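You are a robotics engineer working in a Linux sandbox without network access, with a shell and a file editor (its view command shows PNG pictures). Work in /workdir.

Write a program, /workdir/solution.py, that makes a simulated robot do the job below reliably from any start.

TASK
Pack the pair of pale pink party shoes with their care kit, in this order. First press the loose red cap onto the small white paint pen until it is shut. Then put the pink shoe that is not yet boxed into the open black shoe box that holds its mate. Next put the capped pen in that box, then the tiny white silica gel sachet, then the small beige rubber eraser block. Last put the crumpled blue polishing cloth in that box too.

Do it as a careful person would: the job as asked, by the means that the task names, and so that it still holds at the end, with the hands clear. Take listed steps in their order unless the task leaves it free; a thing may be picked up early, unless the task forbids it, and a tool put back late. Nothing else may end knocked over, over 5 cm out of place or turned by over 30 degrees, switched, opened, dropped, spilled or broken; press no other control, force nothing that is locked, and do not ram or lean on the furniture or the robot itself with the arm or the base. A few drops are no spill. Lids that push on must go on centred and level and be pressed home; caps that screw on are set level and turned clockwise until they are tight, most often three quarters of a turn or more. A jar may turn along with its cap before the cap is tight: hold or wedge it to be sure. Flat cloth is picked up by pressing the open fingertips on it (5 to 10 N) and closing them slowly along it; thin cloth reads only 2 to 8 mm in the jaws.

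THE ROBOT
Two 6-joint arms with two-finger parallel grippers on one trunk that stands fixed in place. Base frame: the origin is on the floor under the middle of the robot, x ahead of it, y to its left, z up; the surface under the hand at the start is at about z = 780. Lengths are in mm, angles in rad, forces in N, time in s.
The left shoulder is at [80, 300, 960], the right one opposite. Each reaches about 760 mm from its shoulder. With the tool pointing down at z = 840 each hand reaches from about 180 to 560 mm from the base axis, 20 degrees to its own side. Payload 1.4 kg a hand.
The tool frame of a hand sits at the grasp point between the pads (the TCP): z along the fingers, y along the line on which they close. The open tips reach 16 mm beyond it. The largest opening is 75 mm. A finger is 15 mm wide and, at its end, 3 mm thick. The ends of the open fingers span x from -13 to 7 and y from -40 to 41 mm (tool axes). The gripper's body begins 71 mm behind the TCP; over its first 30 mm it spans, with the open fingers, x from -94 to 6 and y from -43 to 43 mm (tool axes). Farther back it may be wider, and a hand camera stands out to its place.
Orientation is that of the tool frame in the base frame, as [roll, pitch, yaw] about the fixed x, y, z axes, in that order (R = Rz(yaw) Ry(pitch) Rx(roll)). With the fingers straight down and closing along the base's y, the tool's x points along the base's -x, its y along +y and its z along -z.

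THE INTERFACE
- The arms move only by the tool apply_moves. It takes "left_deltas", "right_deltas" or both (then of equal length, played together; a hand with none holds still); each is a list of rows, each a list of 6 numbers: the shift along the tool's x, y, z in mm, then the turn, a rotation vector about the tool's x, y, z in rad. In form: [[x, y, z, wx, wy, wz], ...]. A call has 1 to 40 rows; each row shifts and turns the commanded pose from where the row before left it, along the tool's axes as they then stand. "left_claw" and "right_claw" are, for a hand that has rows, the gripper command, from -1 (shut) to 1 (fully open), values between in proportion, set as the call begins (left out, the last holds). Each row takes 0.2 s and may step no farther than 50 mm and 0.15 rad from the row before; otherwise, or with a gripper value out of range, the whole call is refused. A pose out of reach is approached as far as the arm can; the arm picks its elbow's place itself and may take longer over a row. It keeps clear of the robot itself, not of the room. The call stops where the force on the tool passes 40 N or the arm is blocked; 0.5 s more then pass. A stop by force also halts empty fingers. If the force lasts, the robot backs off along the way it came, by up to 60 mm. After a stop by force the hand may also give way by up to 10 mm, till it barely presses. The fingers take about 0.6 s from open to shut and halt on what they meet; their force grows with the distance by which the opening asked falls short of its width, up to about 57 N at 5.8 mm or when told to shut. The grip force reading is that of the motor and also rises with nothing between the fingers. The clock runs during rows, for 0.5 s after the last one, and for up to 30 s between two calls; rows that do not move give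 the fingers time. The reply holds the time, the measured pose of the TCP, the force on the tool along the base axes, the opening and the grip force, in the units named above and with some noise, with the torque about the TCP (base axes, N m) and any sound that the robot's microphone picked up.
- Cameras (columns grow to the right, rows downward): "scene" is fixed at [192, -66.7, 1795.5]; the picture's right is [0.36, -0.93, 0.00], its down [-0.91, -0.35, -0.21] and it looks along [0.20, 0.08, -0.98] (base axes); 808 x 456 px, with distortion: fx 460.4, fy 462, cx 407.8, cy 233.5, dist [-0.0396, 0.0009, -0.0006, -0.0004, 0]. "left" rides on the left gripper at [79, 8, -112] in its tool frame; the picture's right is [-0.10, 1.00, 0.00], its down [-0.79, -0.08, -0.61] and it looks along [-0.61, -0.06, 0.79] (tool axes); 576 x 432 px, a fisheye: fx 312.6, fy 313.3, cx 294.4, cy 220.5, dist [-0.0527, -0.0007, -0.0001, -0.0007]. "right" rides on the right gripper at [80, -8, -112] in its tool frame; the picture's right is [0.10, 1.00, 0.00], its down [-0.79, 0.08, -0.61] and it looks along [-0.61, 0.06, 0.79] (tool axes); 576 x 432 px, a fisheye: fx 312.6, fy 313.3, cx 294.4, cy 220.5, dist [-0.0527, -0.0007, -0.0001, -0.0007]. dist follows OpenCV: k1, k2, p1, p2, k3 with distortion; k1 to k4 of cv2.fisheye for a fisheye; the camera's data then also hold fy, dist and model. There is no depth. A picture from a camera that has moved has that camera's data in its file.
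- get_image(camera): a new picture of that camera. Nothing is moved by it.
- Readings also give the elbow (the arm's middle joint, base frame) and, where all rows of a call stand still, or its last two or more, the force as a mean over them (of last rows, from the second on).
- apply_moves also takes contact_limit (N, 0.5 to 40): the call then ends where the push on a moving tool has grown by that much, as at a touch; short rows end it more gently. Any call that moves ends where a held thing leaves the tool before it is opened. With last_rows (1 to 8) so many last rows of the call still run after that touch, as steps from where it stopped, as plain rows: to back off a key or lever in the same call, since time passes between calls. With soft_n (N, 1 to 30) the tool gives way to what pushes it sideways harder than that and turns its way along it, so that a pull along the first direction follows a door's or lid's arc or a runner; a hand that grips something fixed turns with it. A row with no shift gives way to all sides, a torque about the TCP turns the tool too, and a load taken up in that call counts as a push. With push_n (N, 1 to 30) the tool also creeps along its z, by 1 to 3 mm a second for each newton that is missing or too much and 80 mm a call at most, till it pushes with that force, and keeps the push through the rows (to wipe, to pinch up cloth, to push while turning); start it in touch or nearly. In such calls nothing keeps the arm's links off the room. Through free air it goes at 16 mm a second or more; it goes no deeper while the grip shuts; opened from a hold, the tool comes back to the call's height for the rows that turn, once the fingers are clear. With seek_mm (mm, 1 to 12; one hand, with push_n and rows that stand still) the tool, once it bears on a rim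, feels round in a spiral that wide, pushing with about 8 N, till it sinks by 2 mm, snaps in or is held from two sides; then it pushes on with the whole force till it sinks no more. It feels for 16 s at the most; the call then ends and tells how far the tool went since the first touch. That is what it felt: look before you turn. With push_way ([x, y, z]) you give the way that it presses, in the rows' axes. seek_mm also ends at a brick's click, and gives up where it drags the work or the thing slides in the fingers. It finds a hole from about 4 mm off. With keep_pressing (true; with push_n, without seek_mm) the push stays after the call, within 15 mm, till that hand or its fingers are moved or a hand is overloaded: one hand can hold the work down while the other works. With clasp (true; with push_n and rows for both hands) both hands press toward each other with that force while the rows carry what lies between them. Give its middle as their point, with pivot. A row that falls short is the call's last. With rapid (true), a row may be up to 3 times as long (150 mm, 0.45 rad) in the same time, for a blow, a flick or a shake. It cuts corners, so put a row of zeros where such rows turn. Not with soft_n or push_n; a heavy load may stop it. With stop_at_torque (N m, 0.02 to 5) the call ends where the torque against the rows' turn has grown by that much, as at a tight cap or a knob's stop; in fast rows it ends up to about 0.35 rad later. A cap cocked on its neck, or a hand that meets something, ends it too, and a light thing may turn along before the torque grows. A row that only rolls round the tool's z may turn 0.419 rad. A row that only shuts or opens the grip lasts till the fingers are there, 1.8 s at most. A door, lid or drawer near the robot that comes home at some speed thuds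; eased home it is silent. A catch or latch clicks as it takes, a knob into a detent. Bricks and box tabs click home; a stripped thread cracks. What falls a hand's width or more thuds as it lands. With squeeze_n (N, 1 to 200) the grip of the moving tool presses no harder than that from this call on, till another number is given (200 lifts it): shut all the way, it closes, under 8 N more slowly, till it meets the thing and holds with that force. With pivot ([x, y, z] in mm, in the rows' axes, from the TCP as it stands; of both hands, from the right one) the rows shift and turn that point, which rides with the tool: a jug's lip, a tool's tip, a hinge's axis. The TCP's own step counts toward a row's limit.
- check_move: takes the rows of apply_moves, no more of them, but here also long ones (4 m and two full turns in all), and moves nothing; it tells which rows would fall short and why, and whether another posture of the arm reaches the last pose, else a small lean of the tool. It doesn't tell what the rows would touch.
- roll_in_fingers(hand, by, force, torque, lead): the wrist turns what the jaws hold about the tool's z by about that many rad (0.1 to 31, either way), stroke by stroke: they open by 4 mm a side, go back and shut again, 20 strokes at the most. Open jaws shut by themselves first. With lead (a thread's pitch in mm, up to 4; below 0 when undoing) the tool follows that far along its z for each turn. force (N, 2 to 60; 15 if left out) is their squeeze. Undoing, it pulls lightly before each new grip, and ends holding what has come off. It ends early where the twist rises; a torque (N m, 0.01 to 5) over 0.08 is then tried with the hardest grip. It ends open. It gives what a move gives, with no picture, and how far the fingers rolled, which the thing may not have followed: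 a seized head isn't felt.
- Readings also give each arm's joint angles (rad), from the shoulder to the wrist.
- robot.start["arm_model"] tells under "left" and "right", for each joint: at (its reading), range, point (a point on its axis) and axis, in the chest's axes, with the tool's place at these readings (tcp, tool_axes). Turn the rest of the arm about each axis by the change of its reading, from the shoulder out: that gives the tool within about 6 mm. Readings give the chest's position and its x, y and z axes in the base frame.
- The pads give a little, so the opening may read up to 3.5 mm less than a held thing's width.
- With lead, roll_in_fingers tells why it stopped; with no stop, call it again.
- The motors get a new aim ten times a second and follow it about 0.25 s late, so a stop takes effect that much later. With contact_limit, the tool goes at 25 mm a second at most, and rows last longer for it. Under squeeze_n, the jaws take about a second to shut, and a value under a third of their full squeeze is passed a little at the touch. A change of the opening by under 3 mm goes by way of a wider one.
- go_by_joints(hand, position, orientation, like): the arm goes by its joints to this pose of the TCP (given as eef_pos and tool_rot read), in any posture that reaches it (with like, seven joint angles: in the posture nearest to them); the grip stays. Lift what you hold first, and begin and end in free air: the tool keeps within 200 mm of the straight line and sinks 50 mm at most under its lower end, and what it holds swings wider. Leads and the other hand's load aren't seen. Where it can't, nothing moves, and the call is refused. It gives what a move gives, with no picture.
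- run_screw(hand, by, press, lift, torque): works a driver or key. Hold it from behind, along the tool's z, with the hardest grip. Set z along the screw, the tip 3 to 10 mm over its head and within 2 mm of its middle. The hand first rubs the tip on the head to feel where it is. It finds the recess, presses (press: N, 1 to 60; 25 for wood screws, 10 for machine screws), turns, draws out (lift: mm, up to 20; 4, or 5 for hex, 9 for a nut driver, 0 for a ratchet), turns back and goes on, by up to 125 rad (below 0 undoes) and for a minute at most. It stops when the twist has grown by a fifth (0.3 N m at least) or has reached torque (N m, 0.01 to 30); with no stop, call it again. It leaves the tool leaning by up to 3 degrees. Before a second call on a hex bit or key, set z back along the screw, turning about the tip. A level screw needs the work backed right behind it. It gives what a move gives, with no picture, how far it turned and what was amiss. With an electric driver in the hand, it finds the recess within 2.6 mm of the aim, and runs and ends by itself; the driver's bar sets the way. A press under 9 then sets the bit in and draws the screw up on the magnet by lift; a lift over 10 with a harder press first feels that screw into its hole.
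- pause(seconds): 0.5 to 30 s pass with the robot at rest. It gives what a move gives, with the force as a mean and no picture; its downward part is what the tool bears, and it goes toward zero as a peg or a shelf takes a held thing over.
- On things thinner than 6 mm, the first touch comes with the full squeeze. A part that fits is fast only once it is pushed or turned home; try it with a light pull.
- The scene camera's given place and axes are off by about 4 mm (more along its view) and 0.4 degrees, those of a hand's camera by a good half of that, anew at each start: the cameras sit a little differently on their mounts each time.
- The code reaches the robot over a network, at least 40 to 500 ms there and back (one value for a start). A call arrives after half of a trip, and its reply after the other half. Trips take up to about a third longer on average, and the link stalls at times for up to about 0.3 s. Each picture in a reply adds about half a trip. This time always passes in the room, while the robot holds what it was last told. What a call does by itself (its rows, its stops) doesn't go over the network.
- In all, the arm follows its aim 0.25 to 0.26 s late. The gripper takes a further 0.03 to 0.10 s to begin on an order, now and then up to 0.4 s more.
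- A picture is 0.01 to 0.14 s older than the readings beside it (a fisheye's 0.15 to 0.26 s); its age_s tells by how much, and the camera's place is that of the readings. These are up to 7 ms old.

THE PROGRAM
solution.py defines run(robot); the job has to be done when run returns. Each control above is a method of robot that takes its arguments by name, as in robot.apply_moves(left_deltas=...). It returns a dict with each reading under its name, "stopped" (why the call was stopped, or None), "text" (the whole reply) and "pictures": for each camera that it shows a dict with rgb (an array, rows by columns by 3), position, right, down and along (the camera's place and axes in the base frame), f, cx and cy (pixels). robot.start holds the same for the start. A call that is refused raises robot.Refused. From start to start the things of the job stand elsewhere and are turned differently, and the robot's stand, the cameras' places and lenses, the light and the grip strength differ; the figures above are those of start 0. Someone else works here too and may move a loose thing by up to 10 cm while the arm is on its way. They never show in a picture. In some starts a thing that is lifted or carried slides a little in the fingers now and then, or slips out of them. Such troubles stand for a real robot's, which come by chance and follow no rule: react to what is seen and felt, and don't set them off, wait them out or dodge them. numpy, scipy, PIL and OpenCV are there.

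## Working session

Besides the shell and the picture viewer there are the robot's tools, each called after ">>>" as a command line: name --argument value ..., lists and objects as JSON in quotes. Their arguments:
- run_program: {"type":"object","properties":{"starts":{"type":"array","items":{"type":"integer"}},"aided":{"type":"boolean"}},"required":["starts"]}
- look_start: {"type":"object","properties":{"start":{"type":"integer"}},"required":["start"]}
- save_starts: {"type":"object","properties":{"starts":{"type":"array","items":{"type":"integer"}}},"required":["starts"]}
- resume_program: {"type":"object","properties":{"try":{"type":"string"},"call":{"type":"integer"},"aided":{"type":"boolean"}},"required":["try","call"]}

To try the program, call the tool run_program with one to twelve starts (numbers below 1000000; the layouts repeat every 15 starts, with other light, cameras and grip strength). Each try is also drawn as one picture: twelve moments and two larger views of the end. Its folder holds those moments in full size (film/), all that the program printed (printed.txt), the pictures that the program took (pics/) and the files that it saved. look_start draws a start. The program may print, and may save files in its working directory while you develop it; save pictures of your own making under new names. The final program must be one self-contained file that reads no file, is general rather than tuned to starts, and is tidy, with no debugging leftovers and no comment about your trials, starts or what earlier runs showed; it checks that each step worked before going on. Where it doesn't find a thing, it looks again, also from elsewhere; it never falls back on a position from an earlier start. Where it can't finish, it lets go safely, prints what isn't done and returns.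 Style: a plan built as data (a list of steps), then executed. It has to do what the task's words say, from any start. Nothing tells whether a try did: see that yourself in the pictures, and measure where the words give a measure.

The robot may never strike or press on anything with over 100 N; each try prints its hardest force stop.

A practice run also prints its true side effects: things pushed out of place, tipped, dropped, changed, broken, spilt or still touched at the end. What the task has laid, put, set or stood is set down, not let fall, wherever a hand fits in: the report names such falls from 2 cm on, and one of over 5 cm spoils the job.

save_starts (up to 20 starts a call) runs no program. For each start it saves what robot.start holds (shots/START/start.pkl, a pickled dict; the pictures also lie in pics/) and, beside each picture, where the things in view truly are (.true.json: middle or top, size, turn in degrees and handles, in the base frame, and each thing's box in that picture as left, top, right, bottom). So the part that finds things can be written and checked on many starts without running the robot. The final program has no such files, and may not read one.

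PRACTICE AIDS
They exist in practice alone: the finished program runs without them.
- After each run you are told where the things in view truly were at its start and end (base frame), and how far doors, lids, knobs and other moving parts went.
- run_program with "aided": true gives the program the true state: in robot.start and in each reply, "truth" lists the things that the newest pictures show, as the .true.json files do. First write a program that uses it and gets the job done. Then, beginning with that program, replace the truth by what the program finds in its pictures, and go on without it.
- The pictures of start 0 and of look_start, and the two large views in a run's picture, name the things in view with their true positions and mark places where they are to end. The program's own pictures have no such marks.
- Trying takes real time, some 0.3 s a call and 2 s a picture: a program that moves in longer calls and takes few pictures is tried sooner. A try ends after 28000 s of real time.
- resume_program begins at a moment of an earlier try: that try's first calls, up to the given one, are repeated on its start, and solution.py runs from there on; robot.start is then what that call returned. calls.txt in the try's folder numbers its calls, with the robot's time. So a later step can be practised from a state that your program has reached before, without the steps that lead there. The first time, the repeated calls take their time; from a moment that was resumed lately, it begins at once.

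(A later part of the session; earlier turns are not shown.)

```bash
cd /workdir && cat src/a_head.py src/b_view.py
```

```text
"""Cap the paint pen, then pack the loose shoe and its care kit into the open shoe box.

Lengths are in mm, angles in rad unless a name says degrees, all in the base frame.
The scene camera tells roughly where a thing is. Each hand then closes in on it with its own
camera, since the fingers lie some millimetres and degrees from where they are read.
"""
import contextlib
import copy
import heapq
from dataclasses import dataclass
from functools import cached_property
from itertools import product

import cv2
import numpy as np
from scipy.optimize import least_squares
from scipy.spatial.transform import Rotation

TABLE = 780.0
BOX_FLOOR, BOX_RIM = 783.0, 864.0
BOX_INNER = np.array([139.5, 83.0])  # half length, half width
BOX_WALL = 4.0
TIP = 16.0  # how far the fingertips reach beyond the grasp point
UP = np.array([0.0, 0.0, 1.0])
DOWN = np.diag([-1.0, 1.0, -1.0])  # fingers down, camera toward the robot


class Trouble(Exception):
    """A step did not work out; it may be tried again."""


# ---------------------------------------------------------------- geometry

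def unit(v):
    return np.asarray(v, float) / np.linalg.norm(v)


def ramp(x, low, high):
    return np.clip((x - low) / (high - low), 0, 1)


def wrap(angle):
    return (angle + np.pi) % (2 * np.pi) - np.pi


def turn(vector):
    """The matrix of a rotation vector."""
    return cv2.Rodrigues(np.asarray(vector, float))[0]


def turn_vector(matrix):
    return Rotation.from_matrix(matrix).as_rotvec()


def yawed(angle):
    return turn([0, 0, angle])


def pointing_down(yaw, lean_degrees=0.0, bank_degrees=0.0):
    """A tool orientation whose fingers lean away from its camera and bank about its x."""
    return yawed(yaw) @ turn([0, -np.radians(lean_degrees), 0]) @ turn([np.radians(bank_degrees), 0, 0]) @ DOWN


def at_height(point, z):
    return np.array([point[0], point[1], z], float)


def block(xs, ys, zs):
    return np.array(list(product(xs, ys, zs)), float)


@dataclass(frozen=True)
class Frame:
    """A place with an orientation."""
    position: np.ndarray
    rotation: np.ndarray

    def __matmul__(self, other):
        return Frame(self.to_base(other.position), self.rotation @ other.rotation)

    @property
    def inverse(self):
        return Frame(-self.position @ self.rotation, self.rotation.T)

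    def to_base(self, points):
        return np.asarray(points, float) @ self.rotation.T + self.position

    def shifted(self, by):
        return Frame(self.position + by, self.rotation)

    def turned(self, vector, pivot):
        change = turn(vector)
        return Frame(pivot + change @ (self.position - pivot), change @ self.rotation)


def straight(first, last, step=30.0):
    """The frames on a straight way, without the first."""
    shift, swing = last.position - first.position, turn_vector(first.rotation.T @ last.rotation)
    count = int(max(np.linalg.norm(shift) / step, np.linalg.norm(swing) / 0.12)) + 1
    return [Frame(first.position + shift * part, first.rotation @ turn(swing * part))
            for part in np.arange(1, count + 1) / count]


@dataclass
class Pose:
    """Where a thing lies on the table, and how well it matched the picture."""
    x: float
    y: float
    yaw: float = 0.0
    score: float = 0.0

    @property
    def xy(self):
        return np.array([self.x, self.y])

    @property
    def frame(self):
        return Frame(at_height(self.xy, TABLE), yawed(self.yaw))

    def to_base(self, points):
        return self.frame.to_base(points)

    def from_base(self, points):
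        return self.frame.inverse.to_base(points)

    def distance(self, other):
        return float(np.linalg.norm(self.xy - other.xy))


# ---------------------------------------------------------------- pictures

class View:
    """A picture with its camera, and maps (0 to 1) of the colours that matter."""

    def __init__(self, picture, hidden=()):
        self.position = np.array(picture["position"], float)
        self.axes = np.array([picture["right"], picture["down"], picture["along"]], float)
        self.focal = np.array([picture["f"], picture["fy"]])
        self.centre = np.array([picture["cx"], picture["cy"]])
        self.dist = np.array(picture["dist"], float)
        self.fisheye = picture["model"] == "fisheye"
        self.rgb = cv2.GaussianBlur(np.asarray(picture["rgb"], np.float32), (0, 0), 0.6)
        self.clear = np.ones(self.rgb.shape[:2], np.float32)
        for part in hidden:
            cv2.fillConvexPoly(self.clear, cv2.convexHull(self.pixels(part).astype(np.int32)), 0)
        # Colours are told against the table top's, which takes out the camera's cast and gain.
        log = np.log(self.rgb + 6)
        tone = np.dstack([log[..., 0] - log[..., 1], log[..., 1] - log[..., 2], log.mean(2)])
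        like_table = cv2.inRange(tone, (0.12, 0.04, 4.3), (0.42, 0.42, 9.0)) > 0
        table = np.median(tone[like_table][::5], 0) if like_table.sum() > 500 else (0.25, 0.17, 4.9)
        self.redder, self.yellower, self.lighter = cv2.split((tone - table).astype(np.float32))

    def carried(self, old, new):
        """This picture as if the hand that took it had been at the new frame instead of the old."""
        view, change = copy.copy(self), new @ old.inverse
        view.position, view.axes = change.to_base(self.position), self.axes @ change.rotation.T
        return view

    def pixels(self, points):
        q = (np.asarray(points, float) - self.position) @ self.axes.T
        k = self.dist
        if self.fisheye:
            radius = np.maximum(np.hypot(q[..., 0], q[..., 1]), 1e-9)
            angle = np.arctan2(radius, q[..., 2])
            bent = angle * np.polyval([k[3], k[2], k[1], k[0], 1], angle ** 2)
            xy = q[..., :2] * (bent / radius)[..., None]
        else:
            x, y = q[..., 0] / q[..., 2], q[..., 1] / q[..., 2]
            r2 = x * x + y * y
            gain = np.polyval([k[4], k[1], k[0], 1], r2)
            xy = np.stack([x * gain + 2 * k[2] * x * y + k[3] * (r2 + 2 * x * x),
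                           y * gain + 2 * k[3] * x * y + k[2] * (r2 + 2 * y * y)], -1)
        return xy * self.focal + self.centre

    @staticmethod
    def at(image, pixels):
        return cv2.remap(image, pixels.astype(np.float32), None, cv2.INTER_LINEAR)

    def sample(self, image, points):
        """The image's values at a two-dimensional array of points."""
        return self.at(image, self.pixels(points))

    def cast(self, points, z):
        """Where points appear on the level plane at height z."""
        rays = points - self.position
        return self.position + rays * ((z - self.position[2]) / rays[..., 2:])

    def changed_from(self, earlier):
        """A map of where this picture differs from an earlier one of the same fixed camera."""
        change = (abs(self.redder - earlier.redder) + abs(self.yellower - earlier.yellower)
                  + 0.3 * abs(self.lighter - earlier.lighter)) * np.maximum(self.lit, earlier.lit)
        return cv2.dilate(ramp(cv2.blur(change, (5, 5)), 0.1, 0.16), np.ones((5, 5), np.uint8))

    @cached_property
    def lit(self):
        return ramp(self.lighter, -0.85, -0.55) * self.clear

    @cached_property
    def white(self):
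        return (ramp(-self.redder, 0.07, 0.17) * ramp(-self.yellower, -0.04, 0.03)
                * ramp(self.lighter, -0.5, -0.2) * self.clear)

    @cached_property
    def grey(self):
        return ramp(-self.redder, 0.11, 0.19) * ramp(self.lighter, -1.15, -0.85) * self.clear

    @cached_property
    def red(self):
        return ramp(self.redder, 0.15, 0.5) * ramp(self.rgb[..., 0] - self.rgb[..., 1], 10, 25) * self.clear

    @cached_property
    def blue(self):
        return (ramp(-self.redder, 0.35, 0.6) * ramp(-self.yellower, 0.3, 0.55)
                * ramp(self.rgb[..., 2] - self.rgb[..., 0], 15, 30) * self.clear)

    @cached_property
    def bluish(self):
        return ramp(-self.redder - self.yellower, 0.5, 0.65) * self.lit

    @cached_property
    def khaki(self):
        return ramp(-self.redder, 0.05, 0.13) * ramp(self.yellower - self.redder, 0.14, 0.22) * self.lit

    @cached_property
    def tan(self):
        return (ramp(self.yellower - 0.8 * self.redder, 0.04, 0.11) * ramp(self.redder, -0.19, -0.12)
                * ramp(-self.yellower, -0.6, -0.45) * self.lit)

    @cached_property
    def pink(self):
        return ramp(-self.yellower, 0.05, 0.11) * ramp(self.yellower, -0.45, -0.3) * self.lit

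    @cached_property
    def covered(self):
        """All that is not the bare table top."""
        along, across = self.yellower + 0.4 * self.redder, self.redder - 0.25 * self.yellower
        return self.clear - ramp(-abs(along - 0.03), -0.2, -0.15) * ramp(-abs(across), -0.09, -0.06) * self.lit


def grid(centre, reach, step, z):
    """A square of points on the level plane at height z."""
    ticks = np.arange(-reach, reach + 0.1, step)
    x, y = np.meshgrid(centre[0] + ticks, centre[1] + ticks, indexing="ij")
    return np.stack([x, y, np.full_like(x, z)], -1)


def band(stations, step, inner=None, margin=0.0):
    """Points on a strip given by stations (along, half width, height).

    With inner, only the border from that far outside the strip up to margin is given.
    """
    along, half, height = np.array(stations, float).T
    u, v = np.meshgrid(np.arange(along[0] - margin + step / 2, along[-1] + margin, step),
                       (np.arange(-200, 200) + 0.5) * step)
    outside = np.maximum(abs(v) - np.interp(u, along, half), np.maximum(along[0] - u, u - along[-1]))
    keep = outside <= 0 if inner is None else (outside > inner) & (outside <= margin)
    return np.stack([u[keep], v[keep], np.interp(u[keep], along, height)], -1)


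class Shape:
    """A thing's looks, as parts (colour, weight, points in the thing's frame).

    A part counts with its weight times the share of its points in sight that have the colour.
    """

    def __init__(self, parts, height, step, yaws_degrees, good):
        self.parts, self.z, self.step, self.good = parts, TABLE + height, step, good
        self.yaws = np.radians(yaws_degrees)
        self.radius = max(np.linalg.norm(points - [0, 0, height], axis=1).max() for _, _, points in parts)

    def scores(self, view, poses):
        x, y, yaw = np.asarray(poses, float).T[..., None]
        total = 0
        for colour, weight, points in self.parts:
            u, v, w = points.T
            placed = np.stack(np.broadcast_arrays(x + u * np.cos(yaw) - v * np.sin(yaw),
                                                  y + u * np.sin(yaw) + v * np.cos(yaw), TABLE + w), -1)
            uv = view.pixels(placed)
            in_sight = np.maximum(view.at(view.clear, uv).mean(1), 0.6)
            total = total + weight * view.at(getattr(view, colour), uv).mean(1) / in_sight
        return total

    def refine(self, view, pose):
        """Climb to the best match nearby, in ever finer steps."""
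        moves = block(*[(0, -1, 1)] * 3) * [1, 1, 1.5 / self.radius if len(self.yaws) > 1 else 0]
        best, step, score = np.array([pose.x, pose.y, pose.yaw]), self.step, 0
        for _ in range(30):
            scores = self.scores(view, best + moves * step)
            pick = scores.argmax()
            best, score = best + moves[pick] * step, scores[pick]
            if pick == 0:
                step /= 2
                if step < self.step / 10:
                    break
        return Pose(best[0], best[1], wrap(best[2]), float(score))

    def search(self, view, centre, reach, allowed=None, yaws=None):
        """The best match within reach of centre, or None where there is no good one."""
        slant = np.linalg.norm(view.position - at_height(centre, self.z)) / (view.position[2] - self.z)
        size = int(min(slant, 2.5) * self.radius / self.step) + 1
        plane = grid(centre, (int(reach / self.step) + size) * self.step, self.step, self.z)
        plans = {colour: view.sample(getattr(view, colour), plane) for colour, _, _ in self.parts}
        places = plane[size:-size, size:-size]
        barred = 0 if allowed is None else 9 * ~allowed(places)
        found = []
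        for yaw in self.yaws if yaws is None else yaws:
            kernels = {colour: np.zeros((2 * size + 1,) * 2, np.float32) for colour in plans}
            for colour, weight, points in self.parts:
                seen = view.cast(Pose(*centre[:2], yaw).to_base(points), self.z)[:, :2] - centre[:2]
                cells = np.clip(np.rint(seen / self.step).astype(int) + size, 0, 2 * size)
                np.add.at(kernels[colour], tuple(cells.T), weight / len(points))
            scores = sum(cv2.matchTemplate(plans[c], kernels[c], cv2.TM_CCORR) for c in plans) - barred
            found.append(Pose(*places.reshape(-1, 3)[scores.argmax(), :2], yaw, scores.max()))
        found.sort(key=lambda pose: -pose.score)
        best = max((self.refine(view, pose) for pose in found[:3]), key=lambda pose: pose.score)
        return best if best.score >= self.good else None

    def confirm(self, view, pose):
        """The thing's pose as this picture shows it, or None where it is no longer about there."""
        turns = (-10, 0, 10) if len(self.yaws) > 1 else (0,)
        return self.search(view, pose.xy, 24, yaws=pose.yaw + np.radians(turns))


class BluePatch:
    """The looks of the cloth. Its pose is the nearest point that lies well inside it."""

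    STEP = 3

    def patch(self, view, centre, reach, z):
        """A level plane's points, and which of them the largest blue patch covers."""
        plane = grid(centre, reach, self.STEP, z)
        _, labels = cv2.connectedComponents((view.sample(view.blue, plane) > 0.5).astype(np.uint8))
        areas = np.bincount(labels.ravel())[1:] * self.STEP ** 2
        return plane, labels == (areas.argmax() + 1 if areas.max(initial=0) > 1200 else -1)

    def search(self, view, centre, reach, allowed=None):
        plane, covered = self.patch(view, centre, reach, TABLE + 12)
        if allowed is not None:
            covered &= allowed(plane)
        if not covered.any():
            return None
        depth = cv2.distanceTransform(covered.astype(np.uint8), cv2.DIST_L2, 5) * self.STEP
        merit = (np.interp(depth, (0, 12, 30, 90), (-40, 12, 30, 36))
                 - np.interp(plane[..., 0], (0, 660, 1000), (0, 60, 330)))
        return Pose(*plane[covered][merit[covered].argmax(), :2], 0, 1)

    @staticmethod
    def confirm(view, pose):
        return pose if view.sample(view.blue, grid(pose.xy, 21, 3, TABLE + 8)).mean() > 0.25 else None


def oblong(length, width, height):
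    return [(-length / 2, width / 2, height), (length / 2, width / 2, height)]


def column(inner, outer, heights):
    """Level rings stacked on one another."""
    disc = band(oblong(2 * outer, 2 * outer, 0), outer / 4)
    radii = np.linalg.norm(disc, axis=1)
    return np.vstack([disc[(radii >= inner) & (radii <= outer)] + [0, 0, height] for height in heights])


def ahead_of(along, points):
    return points[points[:, 0] > along]


PEN_BODY = [(-45.5, 6.2, 6.2), (24.5, 6.2, 6.2)]
PEN_NECK = [(24.5, 3.5, 6.2), (39, 3.5, 6.2)]
PEN_NIB = [(39, 1.3, 6.2), (46, 1.3, 6.2)]
PEN_CAP = [(24.5, 6.9, 6.9), (56.5, 6.9, 6.9)]
INSOLE = [(-110, 17, 62), (-98, 23, 61), (-72, 25, 55), (-38, 22, 37), (-18, 25, 25), (4, 31, 14), (25, 22, 10)]
VAMP = [(42, 32, 28), (85, 20, 20), (122, 3, 12)]
RIM = oblong(*2 * (BOX_INNER + BOX_WALL), BOX_RIM - TABLE)
ALL_ROUND, HALF_ROUND = np.arange(0, 360, 8), np.arange(0, 180, 12)

PEN = Shape([("white", 0.85, band(PEN_BODY, 2)), ("white", 0.12, band(PEN_NECK, 2)),
             ("red", 0.06, band(PEN_NIB, 1)), ("white", -0.7, band(PEN_BODY + PEN_NECK, 2, 0, 7)),
             ("covered", -0.4, band(PEN_BODY, 3, 4, 12))],
            height=6, step=2, yaws_degrees=ALL_ROUND, good=0.5)
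CAPPED_PEN = Shape([("white", 0.65, band(PEN_BODY, 2)), ("red", 0.45, band(PEN_CAP, 2)),
                    ("white", -0.5, band(PEN_BODY + PEN_CAP, 2, 0, 7)),
                    ("covered", -0.4, band(PEN_BODY + PEN_CAP, 3, 4, 12))],
                   height=6, step=2, yaws_degrees=ALL_ROUND, good=0.55)
STANDING_CAP = Shape([("red", 1.3, column(0, 7, np.linspace(0, 32, 7))),
                      ("red", -0.9, column(9, 14, (-6, 4, 16, 28, 38))), ("covered", -0.4, column(16, 24, (16,)))],
                     height=16, step=2, yaws_degrees=[0], good=0.6)
LYING_CAP = Shape([("red", 1, band(oblong(32, 14, 7), 2)), ("red", -0.9, band(oblong(32, 14, 7), 2, 2, 8)),
                   ("covered", -0.4, band(oblong(32, 14, 7), 3, 6, 15))],
                  height=7, step=2, yaws_degrees=HALF_ROUND, good=0.45)
SACHET = Shape([("white", 0.8, band(oblong(46, 23, 3), 2)), ("bluish", 0.6, band(oblong(46, 23, 3), 2)),
                ("white", -0.7, band(oblong(46, 23, 3), 2, 0, 8)), ("covered", -0.4, band(oblong(46, 23, 3), 3, 3, 15))],
               height=3, step=2, yaws_degrees=HALF_ROUND, good=0.58)
ERASER = Shape([("khaki", 1, band(oblong(56, 40, 12), 3)), ("khaki", -0.9, band(oblong(56, 40, 12), 3, 0, 9))],
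               height=12, step=3, yaws_degrees=HALF_ROUND, good=0.5)
SHOE = Shape([("tan", 0.65, band(INSOLE, 4)), ("tan", -0.6, ahead_of(-85, band(INSOLE, 4, 0, 12))),
              ("pink", 0.35, band(VAMP, 4)), ("pink", -0.3, ahead_of(50, band(VAMP, 4, 2, 14))),
              ("tan", -0.3, band(VAMP, 8))],
             height=35, step=5, yaws_degrees=ALL_ROUND, good=0.35)
BOXED_SHOE = Shape([("tan", 0.75, band(INSOLE, 4)), ("tan", -0.6, ahead_of(-85, band(INSOLE, 4, 0, 12))),
                    ("tan", -0.4, band(VAMP, 6)), ("grey", -0.25, band(VAMP, 6)),
                    ("grey", 0.25, ahead_of(50, band(VAMP, 4, 2, 14)))],
                   height=35, step=5, yaws_degrees=ALL_ROUND, good=0.3)
CLOTH = BluePatch()
BOX = Shape([("grey", 1, band(RIM, 4, -12, 0)), ("grey", -0.8, band(RIM, 4, 0, 12)), ("grey", 0.3, band(RIM, 16))],
            height=BOX_RIM - TABLE, step=5, yaws_degrees=np.arange(-40, 41, 4), good=0.6)
```

```bash
cd /workdir && cat src/c_edges.py src/d_arm.py
```

```text
def rim_samples():
    """Points along the outer edge of the box's rim, and the outward direction at each."""
    half, points, outward = BOX_INNER + BOX_WALL, [], []
    for axis, sign in product((0, 1), (1, -1)):
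        normal, along = sign * np.eye(3)[axis], np.eye(3)[1 - axis]
        for step in np.arange(8 - half[1 - axis], half[1 - axis] - 7, 8):
            points.append(normal * half[axis] + along * step + (BOX_RIM - TABLE) * UP)
            outward.append(normal)
    return np.array(points), np.array(outward)


def find_rim(view, box, reach):
    """Rim points whose edge is seen within reach of them, with its pixels and its normals there."""
    points, outward = rim_samples()
    points, outward = box.to_base(points), outward @ yawed(box.yaw).T
    steps = np.arange(-reach - 6, reach + 6.1, 0.5)
    lines = points[:, None] + steps[:, None] * outward[:, None]
    falling = np.r_[np.ones(12), 0, -np.ones(12)][None] / 12
    edge = (cv2.filter2D(view.sample(view.grey, lines), -1, falling)
            - 3 * cv2.blur(1 - view.sample(view.clear, lines), (25, 1)) - 0.003 * abs(steps))[:, 12:-12]
    seen = edge.max(1) > 0.45
    found = lines[seen, edge[seen].argmax(1) + 12]
    pixels = view.pixels(found)
    normals = (view.pixels(found + np.cross(outward[seen], UP)) - pixels)[:, ::-1] * [1, -1]
    return points[seen], pixels, normals / np.linalg.norm(normals, axis=1, keepdims=True)


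class Strip:
    """A picture redrawn along a line in space: rows run along the line, columns across it."""

    STEP = 0.25

    def __init__(self, view, image, origin, way, span, half_width):
        self.origin, self.way = origin, way
        self.side = unit(np.cross(way, origin - view.position))
        self.along = np.arange(span[0], span[1] + 0.01, self.STEP)
        self.across = np.arange(-half_width, half_width + 0.01, self.STEP)
        self.values = view.sample(image, origin + self.along[:, None, None] * way + self.across[:, None] * self.side)

    def point(self, along, across):
        return self.origin + along * self.way + across * self.side

    def mean(self, length, width):
        """The mean over a window around each sample."""
        return cv2.blur(self.values, (int(width / self.STEP) | 1, int(length / self.STEP) | 1))

    def steps(self):
        """How fast the values rise across the line."""
        return cv2.Sobel(self.values, cv2.CV_32F, 1, 0) / 2

    def fit_axis(self, strength, edges, slack, slant):
        """The axis whose edges (from, to, offset, weight) are the strongest, as a point and a direction."""
        offsets, slopes = np.arange(-slack, slack + 0.01, 0.1), np.arange(-slant, slant, 0.005)
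        total = np.zeros((len(slopes), len(offsets)))
        for first, last, offset, weight in edges:
            for row in np.nonzero((self.along >= first) & (self.along <= last))[0][::2]:
                total += weight * np.interp(offsets + offset + slopes[:, None] * self.along[row],
                                            self.across, strength[row])
        slope, offset = np.unravel_index(total.argmax(), total.shape)
        return self.point(0, offsets[offset]), unit(self.way + slopes[slope] * self.side)


def find_nib(view, tip, way, reach):
    """The tip of the held pen's red nib, and the way that the pen points."""
    strip = Strip(view, view.red, tip - 3.5 * way, way, (-reach - 4, reach + 4), reach + 4)
    neck = Strip(view, view.grey, tip - 3.5 * way, way, (-reach - 16, reach - 8), reach + 4)
    merit = (1.4 * strip.mean(6, 2) - 1.9 * strip.mean(7.5, 8)) * ramp(neck.mean(8, 3), 0.1, 0.5)
    row, col = np.unravel_index(merit.argmax(), merit.shape)
    if merit[row, col] < 0.15:
        raise Trouble("the pen's nib is not seen")
    rows, cols = slice(max(row - 18, 0), row + 19), slice(max(col - 10, 0), col + 11)
    weights = strip.values[rows, cols] * (strip.values[rows, cols] > 0.25 * strip.values[rows, cols].max())
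    middle = strip.point(np.average(strip.along[rows], weights=weights.sum(1)),
                         np.average(strip.across[cols], weights=weights.sum(0)))
    strip = Strip(view, np.log(view.rgb + 10), middle, way, (-51, 0), 20)
    edges = [(first, last, sign * radius, 1) for first, last, radius in ((-50, -20, 6.2), (-14, -5, 3.5))
             for sign in (1, -1)]
    middle, way = strip.fit_axis(np.minimum(np.linalg.norm(strip.steps(), axis=2), 0.5), edges, 1, 0.2)
    return middle + 3.5 * way, way


def find_mouth(view, mouth, way, reach):
    """The middle of the held cap's mouth and the way into it, or None where too little of the cap is seen."""
    red = ramp(view.redder, 0.05, 0.75) * ramp(view.rgb[..., 0] - view.rgb[..., 1], 5, 20)
    strip = Strip(view, red, mouth, way, (-reach - 5, reach + 13), reach + 6)
    filled = strip.mean(5, 11)
    rise = (filled[20:-32] - filled[:-52]) * ramp(filled[52:], 0.05, 0.25)
    row, col = np.unravel_index(rise.argmax(), rise.shape)
    if rise[row, col] < 0.35:
        return None
    strip = Strip(view, red, strip.point(strip.along[row + 10], strip.across[col]), way, (0, 23), 16)
    return strip.fit_axis(strip.steps(), [(2, 22, -6.9, 1), (2, 22, 6.9, -1)], 4, 0.22)

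# ---------------------------------------------------------------- the arms

def finger_corners(opening, sign):
    """The corners of one wedge-shaped finger, in the tool frame."""
    sections = ((TIP, -9, 3), (-14, -24, 8), (-50, -43, 25), (-70, -55, 26))  # z, rear x, thickness
    return np.array([(x, sign * (opening / 2 + y), z)
                     for z, rear, thickness in sections for x in (rear, 6) for y in (0, thickness)])


def hand_parts(opening):
    """The convex pieces of a hand that its own camera sees."""
    return [finger_corners(opening, 1), finger_corners(opening, -1),
            block((-60, 12), np.linspace(-1, 1, 5) * max(opening / 2 + 27, 46), (-66, -150))]


def hand_points(opening):
    """Points close together on the underside of a hand with its camera, in the tool frame."""
    parts = [block(np.linspace(-94, 6, 9), np.linspace(-43, 43, 8), (-71,)),
             block((-88, -44, 0), (-38, 0, 38), (-105, -150, -190)),
             block(np.linspace(45, 102, 5), np.linspace(-25, 25, 5), (-94, -132))]
    for sign in (1, -1):
        corners = finger_corners(opening, sign)
        edges = np.vstack(np.linspace(corners[:-4], corners[4:], 4))
        parts += [edges, (edges[1::4] + edges[3::4]) / 2]
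    return np.vstack(parts)


class Chain:
    """The kinematics of one arm's six moving joints."""

    JOINTS = [0, 1, 3, 4, 5, 6]
    STIFFNESS = np.array([80.0, 80, 80, 10, 10, 10])  # N m per rad

    def __init__(self, start, side):
        model = start["arm_model"][side]
        chest, origin = np.array(start["chest axes"]).T, np.array(start["chest position"])
        self.rest = np.array(model["at"])[self.JOINTS]
        self.low, self.high = np.array(model["range"])[self.JOINTS].T
        self.low[2] = max(self.low[2], 0.3)  # the elbow stays up, short of the stretched arm
        self.points = np.array(model["point"])[self.JOINTS] @ chest.T + origin
        self.axes = np.array([unit(chest @ axis) for axis in np.array(model["axis"])[self.JOINTS]])
        self.tool = Frame(chest @ model["tcp"] + origin,
                          Rotation.from_matrix(chest @ np.array(model["tool_axes"]).T).as_matrix())

    def links(self, angles):
        """The tool's frame, and the point and axis of each joint."""
        rotation, shift, points, axes = np.eye(3), np.zeros(3), [], []
        for point, axis, change in zip(self.points, self.axes, angles - self.rest):
            points.append(rotation @ point + shift)
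            axes.append(rotation @ axis)
            step = turn(axes[-1] * change)
            rotation, shift = step @ rotation, step @ (shift - points[-1]) + points[-1]
        return Frame(shift, rotation) @ self.tool, np.array(points), np.array(axes)

    def frame(self, angles):
        return self.links(angles)[0]

    def solve(self, goal):
        """The joint angles for a frame of the tool, or None where it is out of reach."""
        angles = self.rest
        last = np.inf
        for round_ in range(30):
            tool, points, axes = self.links(angles)
            swing = cv2.Rodrigues(goal.rotation @ tool.rotation.T)[0].ravel()
            error = np.r_[goal.position - tool.position, 200 * swing]
            size = np.linalg.norm(error)
            if size < 0.05:
                return angles
            if round_ > 5 and size > 0.97 * last:
                break
            last = size
            jacobian = np.vstack([np.cross(axes, tool.position - points).T, 200 * axes.T])
            step = np.linalg.solve(jacobian.T @ jacobian + 25 * np.eye(6), jacobian.T @ error)
            angles = np.clip(angles + step * min(1, 0.6 / abs(step).max()), self.low, self.high)
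        return None

    def reaches(self, goal, margin=0.08):
        """Whether the tool gets there with the joints that far from their limits."""
        angles = self.solve(goal)
        if angles is None or angles[3] > 1.0 + 0.45 * angles[2]:  # the straighter the arm, the less its wrist bends
            return False
        return np.minimum(angles - self.low, self.high - angles).min() >= margin

    def pushing(self, angles, force, point):
        """The frame to command so that the soft joints, staying at these angles, exert the force."""
        _, points, axes = self.links(angles)
        return self.frame(angles + np.cross(axes, point - points) @ force / 1000 / self.STIFFNESS)
```

```bash
cd /workdir && cat src/e_hand.py src/f_plan.py
```

```text
def drive(paths, **options):
    """Play paths of equal length together, given for each hand as frames of its readings."""
    hands = list(paths)
    for first in range(0, len(paths[hands[0]]), 40):
        rows = {f"{hand.side}_deltas": hand.rows(paths[hand][first:first + 40]) for hand in hands}
        try:
            reply = hands[0].robot.apply_moves(**rows, **options)
        except hands[0].robot.Refused as refusal:
            raise Trouble(f"a move was refused: {refusal}")
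        hands[0].readings.update(reply)
        for hand in hands:
            hand.aim = paths[hand][first:first + 40][-1]
        if reply["stopped"]:
            for hand in hands:
                hand.aim, hand.adrift = hand.reading, True
            raise Trouble(f"a move was stopped: {reply['stopped']}")
    return reply


@dataclass
class Load:
    """What a hand holds: the thing's frame in the tool frame, and the grasp that took it."""
    thing: "Thing"
    grip: "Grip"
    frame: Frame
    taken_at: Frame


class Hand:
    """An arm with its gripper and camera. Its frames are true ones, but for reading and aim."""

    CRUISE = 945.0  # the grasp point's height for travel, over the box and the heels in it
    SHAKE = np.array([0.014, 0.016, 0.016, 0.02, 0.02, 0.02])  # beyond the joints' friction
    FIRST_DOUBT = np.array([8, 8, 6, 0.05, 0.05, 0.05])
    LATER_DOUBT = np.array([4, 4, 3, 0.02, 0.02, 0.02])

    def __init__(self, robot, side, readings):
        self.robot, self.side, self.chain = robot, side, Chain(robot.start, side)
        self.readings = readings  # the latest, shared by both hands
        self.sign = 1 if side == "left" else -1
        self.shoulder = self.chain.points[0]
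        self.error, self.doubt = np.zeros(6), self.FIRST_DOUBT  # shift, then turn about the wrist's axes
        self.load = None
        self.aim, self.adrift = self.reading, False

    @property
    def reading(self):
        return Frame(np.array(self.readings[f"{self.side}_eef_pos"], float),
                     Rotation.from_euler("xyz", self.readings[f"{self.side}_tool_rot"]).as_matrix())

    @property
    def angles(self):
        return np.array(self.readings[f"{self.side}_joint angles"])[Chain.JOINTS]

    @property
    def width(self):
        return self.readings[f"{self.side}_gripper_width"]

    def offset(self, frame, error):
        along = frame.rotation[:, 2]
        level = unit(np.cross(UP, frame.position - 185 * along - self.shoulder))
        swing = error[3:] @ [level, unit(np.cross(level, along)), along]
        return frame.turned(swing, frame.position).shifted(error[:3])

    def as_read(self, frame):
        return self.offset(frame, -self.error)

    @property
    def frame(self):
        return self.offset(self.reading, self.error)

    @property
    def goal(self):
        return self.offset(self.aim, self.error)

    def reaches(self, frame, margin=0.08):
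        return self.chain.reaches(self.as_read(frame), margin)

    def rows(self, frames):
        steps = [last.inverse @ frame for last, frame in zip([self.aim] + frames, frames)]
        return [np.r_[step.position, turn_vector(step.rotation)].tolist() for step in steps]

    def follow(self, frames, opening=None, **options):
        if opening is not None:
            options[f"{self.side}_claw"] = float(np.clip(opening / 37.5 - 1, -1, 1))
        frames = [self.aim] + [self.as_read(frame) for frame in frames]
        drive({self: [row for pair in zip(frames, frames[1:]) for row in straight(*pair, 49)]}, **options)

    def move(self, goal, step=30, **options):
        self.follow(straight(self.goal, goal, step) + [goal], **options)

    def overhead(self, frame, height):
        """The frame raised to a height; drawn in and leaned as far as the arm's reach asks."""
        raised = frame.shifted(max(height - frame.position[2], 0) * UP)
        inward = unit(at_height(self.shoulder - frame.position, 0))
        for excess in range(0, 130, 8):
            leaned = raised.turned(np.cross(UP, inward) * max(excess - 16, 0) / 150, raised.position)
            if self.reaches(leaned.shifted(excess * inward), 0.04):
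                return leaned.shifted(excess * inward)
        raise Trouble(f"the {self.side} hand cannot get above its goal")

    def route(self, goal, height=CRUISE):
        """The way up, across by the joints and down."""
        first, last = self.overhead(self.goal, height), self.overhead(goal, height)
        start, end = (self.chain.solve(self.as_read(frame)) for frame in (first, last))
        frames = straight(self.goal, first)
        count = int((abs(end - start) / [0.07, 0.08, 0.1, 0.1, 0.1, 0.1]).max()) + 1
        for part in np.arange(1, count) / count:
            frame = self.offset(self.chain.frame(start + part * (end - start)), self.error)
            frames += straight(frames[-1], frame.shifted(max(height - frame.position[2], 0) * UP), 45)
        return frames + straight(frames[-1], last, 45) + straight(last, goal)

    def shaken(self, frame, size):
        """The frame with the joints turned by a share of their shake."""
        angles = self.chain.solve(self.as_read(frame))
        return frame if angles is None else self.offset(self.chain.frame(angles + size * self.SHAKE), self.error)

    def settling(self, frame, size=1.0, fade=0.75):
        """A fading shake, which frees the joints of their friction and leaves them at the frame."""
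        count = int(np.log(0.14) / np.log(fade)) + 1
        return [self.shaken(frame, size * (-fade) ** index) for index in range(count)] + [frame]

    def travel(self, goal, height=CRUISE, **options):
        self.follow(self.route(goal, height) + [goal], **options)

    def place(self, goal, size=1.0, fade=0.75, **options):
        """Go straight to a frame and settle there."""
        self.follow(straight(self.goal, goal, 20) + self.settling(goal, size, fade), **options)

    def touch_down(self, goal):
        """Lower the hand to a frame, and on till it sinks no more."""
        self.move(goal.shifted(-3 * UP), step=5)
        for _ in range(4):
            before = self.frame.position[2]
            self.move(self.goal.shifted(-6 * UP), step=4)
            if before - self.frame.position[2] < 2.5:
                break

    def set_fingers(self, opening, rows=4, **options):
        self.follow([self.goal] * rows, opening, **options)

    def anchor(self):
        """Make sure of the commanded frame, which a stop leaves unknown."""
        orientation = Rotation.from_matrix(self.aim.rotation).as_euler("xyz")
        with contextlib.suppress(self.robot.Refused):
            reply = self.robot.go_by_joints(hand=self.side, position=self.aim.position.tolist(),
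                                            orientation=orientation.tolist(),
                                            like=list(self.readings[f"{self.side}_joint angles"]))
            self.readings.update(reply)
            self.adrift = bool(reply["stopped"])
            if self.adrift:
                self.aim = self.reading

    def holds(self):
        """Whether the fingers still have their load; a lost one is forgotten."""
        if self.load and not self.load.grip.width[0] <= self.width <= self.load.grip.width[1]:
            self.load = None
        return self.load is not None

    def look(self):
        picture = self.robot.get_image(camera=self.side)["pictures"][self.side]
        hidden = [self.reading.to_base(part) for part in hand_parts(self.width)]
        return View(picture, hidden).carried(self.reading, self.frame)

    def calibrate(self, box):
        """Learn the hand's error from the box's rim. False where too little of that is seen in its place."""
        view, frame, reading, error = self.look(), self.frame, self.reading, self.error
        view.grey  # worked out once, for all the carried copies

        def seen_with(error):
            return view.carried(frame, self.offset(reading, error))

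        for reach in (30, 20, 10, 6, 6):
            points, pixels, normals = find_rim(seen_with(error), box, reach)
            if len(points) < 25:
                return False
            fit = least_squares(lambda error: np.r_[((seen_with(error).pixels(points) - pixels) * normals).sum(1),
                                                    2 * (error - self.error) / self.doubt],
                                error, loss="cauchy", f_scale=max(reach / 6, 1.5), x_scale=self.doubt)
            error = fit.x
        if (abs(fit.fun[:-6]) < 1.5).sum() < 25 or (abs(error - self.error) > 3 * self.doubt).any():
            return False
        self.error, self.doubt = error, self.LATER_DOUBT
        return True


# ---------------------------------------------------------------- the things

@dataclass(frozen=True)
class Grip:
    """One way to take a thing."""
    turn: float  # degrees of the hand's yaw against the thing's
    lean: float  # degrees
    width: tuple  # what the fingers read with the thing between them
    cost: float = 0.0
    back: float = 0.0  # how far the hand stands back to see all of the thing

    @property
    def opening(self):
        return min(self.width[1] + 24, 75)


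@dataclass(frozen=True, eq=False)
class Thing:
    name: str
    shape: object
    solid: list  # stations (along, half width, height)
    grips: list
    spot: tuple = (0, 0, 0)  # the point of it that comes between the fingers
    pad: tuple = (0, 0, 10)  # and where, in the tool frame
    press: float = 0.0  # how far the hand is commanded beyond the table
    looks: tuple = (70, 30)  # heights over the grasp at which the hand looks
    carry: float = Hand.CRUISE
    room: float = 12.0  # the least distance of the grasp point from the box's walls

    def grasp(self, pose, grip):
        rotation = pointing_down(pose.yaw + np.radians(grip.turn), grip.lean)
        position = pose.to_base(self.spot) - rotation @ self.pad
        tips = (finger_corners(0, 1) @ rotation.T)[:, 2].min()
        return Frame(at_height(position, max(position[2], TABLE - tips)), rotation)


def grips(turns, leans, width, cost=0.0):
    """Grips at all these turns and leans; the first lean is the best."""
    return [Grip(turn_, lean, width, cost + 0.25 * abs(lean - leans[0])) for turn_ in turns for lean in leans]


LEANS = (14, 6, 22, 30, 38)
SHOE_SOLID = [(-124, 18, 114), (-105, 30, 98), (-85, 32, 82), (-50, 32, 52), (-20, 32, 33),
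              (5, 36, 22), (25, 37, 36), (45, 35, 44), (90, 19, 32), (124, 3, 16)]

OPEN_PEN = Thing("pen", PEN, [(-46, 7, 13), (46, 7, 13)], grips([180], (0, 10, 20, 30), (8, 15)), press=9)
CAP = Thing("cap", STANDING_CAP, oblong(14, 14, 32),
            [Grip(turn_, 25, (9, 17), abs(turn_ - 80) / 10) for turn_ in range(-20, 101, 20)],
            spot=(0, 0, 26.5), pad=(-2, 0, 8), looks=(70, 26))
LOOSE_SHOE = Thing("shoe", SHOE, SHOE_SOLID,
                   [Grip(0, 10, (46, 69)), Grip(0, 20, (46, 69), 5), Grip(180, 28, (46, 69), back=120)],
                   spot=(-72, 3, 60), pad=(0, 0, 0), looks=(105,), carry=985)
SHUT_PEN = Thing("capped pen", CAPPED_PEN, [(-46, 7, 13), (57, 7, 14)], grips([0, 180], LEANS, (8, 15)),
                 spot=(4, 0, 0), press=9)
GEL_SACHET = Thing("sachet", SACHET, oblong(46, 23, 4),
                   grips([0, 180], LEANS, (15, 27)) + grips([90, 270], LEANS, (36, 50), 10), pad=(1, 0, 15), press=12)
RUBBER = Thing("eraser", ERASER, oblong(56, 40, 16),
               grips([0, 180], LEANS, (34, 45)) + grips([90, 270], LEANS, (50, 61), 6), pad=(0, 0, 8), press=3)
BLUE_CLOTH = Thing("cloth", CLOTH, oblong(40, 40, 20), grips([0, 15, -15, 30], (20, 26, 32, 37, 41, 45), (0.8, 45)),
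                   pad=(0, 0, 12), press=14, looks=(70,), carry=1030, room=70)


# ---------------------------------------------------------------- the room to move in

class Terrain:
    """A map of the known things' heights, and of where unknown things stand."""

    CELL, CENTRE, REACH = 4, np.array([450.0, 0.0]), 640
    CLUTTER_TOP = 960.0

    def __init__(self, view, box, solids):
        self.plane = grid(self.CENTRE, self.REACH, self.CELL, TABLE)
        outside = (abs(box.from_base(self.plane)[..., :2]) - BOX_INNER).max(-1)
        self.heights = np.select([outside < -1, outside < 8], [BOX_FLOOR + 4, BOX_RIM], TABLE).astype(np.float32)
        for frame, stations in solids:
            points = frame.to_base(band(stations, 2))
            np.maximum.at(self.heights.ravel(), self.cells(points), points[:, 2])
        beyond_rim = (abs(box.from_base(view.cast(self.plane, BOX_RIM))[..., :2]) - BOX_INNER).max(-1)
        covered = ((view.sample(view.covered - view.blue, self.plane) > 0.5)
                   & (np.minimum(outside, beyond_rim) > 14) & (self.plane[..., 0] > box.x - 100))
        self.clutter = cv2.blur(cv2.morphologyEx(covered.astype(np.float32), cv2.MORPH_OPEN, self.disc(28)), (7, 7))

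    def disc(self, radius):
        return cv2.getStructuringElement(cv2.MORPH_ELLIPSE, (2 * (radius // self.CELL) + 1,) * 2)

    def steps(self, offsets):
        """Offsets as steps in the flattened map."""
        return np.rint(offsets[..., :2] / self.CELL).astype(int) @ [len(self.plane), 1]

    def cells(self, points):
        return self.steps(points - self.plane[0, 0])

    def widened(self, margin):
        return cv2.dilate(self.heights, self.disc(margin)).ravel()

    def choose_grip(self, hand, thing, pose):
        """The grip within reach that keeps the hand farthest from everything else."""
        maps, options = (self.widened(4), self.widened(12)), []
        for grip in thing.grips:
            grasp = thing.grasp(pose, grip)
            if not (hand.reaches(grasp) and hand.reaches(grasp.shifted(thing.looks[-1] * UP))):
                continue
            points = grasp.to_base(hand_points(grip.opening))
            cells, z = self.cells(points), points[:, 2]
            sunk = [max((heights[cells] - z).max(), 0) for heights in maps]
            risk = (self.clutter.ravel()[cells] * np.maximum(self.CLUTTER_TOP - z, 0)).mean()
            options.append((grip.cost + 2 * sunk[0] + 0.4 * sunk[1] + 3 * risk, len(options), grip))
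        if not options:
            raise Trouble(f"the {thing.name} is out of the {hand.side} hand's reach")
        return min(options)[2]

    def choose_spot(self, hand, box):
        """The tool's frame within reach at which its load comes to rest low in the box, with the least fall."""
        load = hand.load
        half = BOX_INNER - load.thing.room
        spots = box.to_base(block(*(np.linspace(-h, h, int(h / 3) + 1) for h in half), (0,)))
        cells, radii = self.cells(spots), np.linalg.norm((spots - hand.shoulder)[:, :2], axis=1)
        underside = load.frame.to_base(band(load.thing.solid, 5) * [1, 1, 0])
        points = hand_points(hand.width + 10)
        tips, body = np.vstack([points[points[:, 2] > -20], underside]), points[points[:, 2] <= -20]
        near, wide, wider = self.widened(4), self.widened(8), self.widened(16)

        def resting(heights, offsets):
            offsets = offsets[offsets[:, 2] < 125].astype(np.float32)
            return (heights[cells[:, None] + self.steps(offsets)] - offsets[:, 2]).max(1)

        heading = np.arctan2(box.y - hand.shoulder[1], box.x - hand.shoulder[0])
        options, queue = [], []
        for yaw, tilt, bank in product(np.radians(range(-105, 106, 15)), (0, -12, 12, 24), (0, -15, 15)):
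            rotation = pointing_down(heading + yaw, load.grip.lean + tilt, bank)
            heights = np.maximum(resting(near, tips @ rotation.T), resting(wide, body @ rotation.T))
            at_worst = np.maximum(heights, resting(wider, body @ rotation.T))
            fall = at_worst - resting(self.heights.ravel(), underside @ rotation.T)
            costs = heights + 0.8 * fall + 0.3 * np.hypot(tilt, bank) + 1.5 * abs(yaw) + 0.02 * radii
            heapq.heappush(queue, (costs.min(), len(options)))
            options.append((rotation, heights, costs))
        while queue[0][0] < np.inf:
            index = queue[0][1]
            rotation, heights, costs = options[index]
            best = costs.argmin()
            frame = Frame(at_height(spots[best], heights[best]), rotation)
            if hand.reaches(frame) and hand.reaches(Frame(at_height(spots[best], BOX_RIM + 45), rotation), 0.05):
                return frame
            costs[radii > radii[best] - 8] = np.inf
            heapq.heapreplace(queue, (costs.min(), index))
        raise Trouble(f"the box is out of the {hand.side} hand's reach")
```

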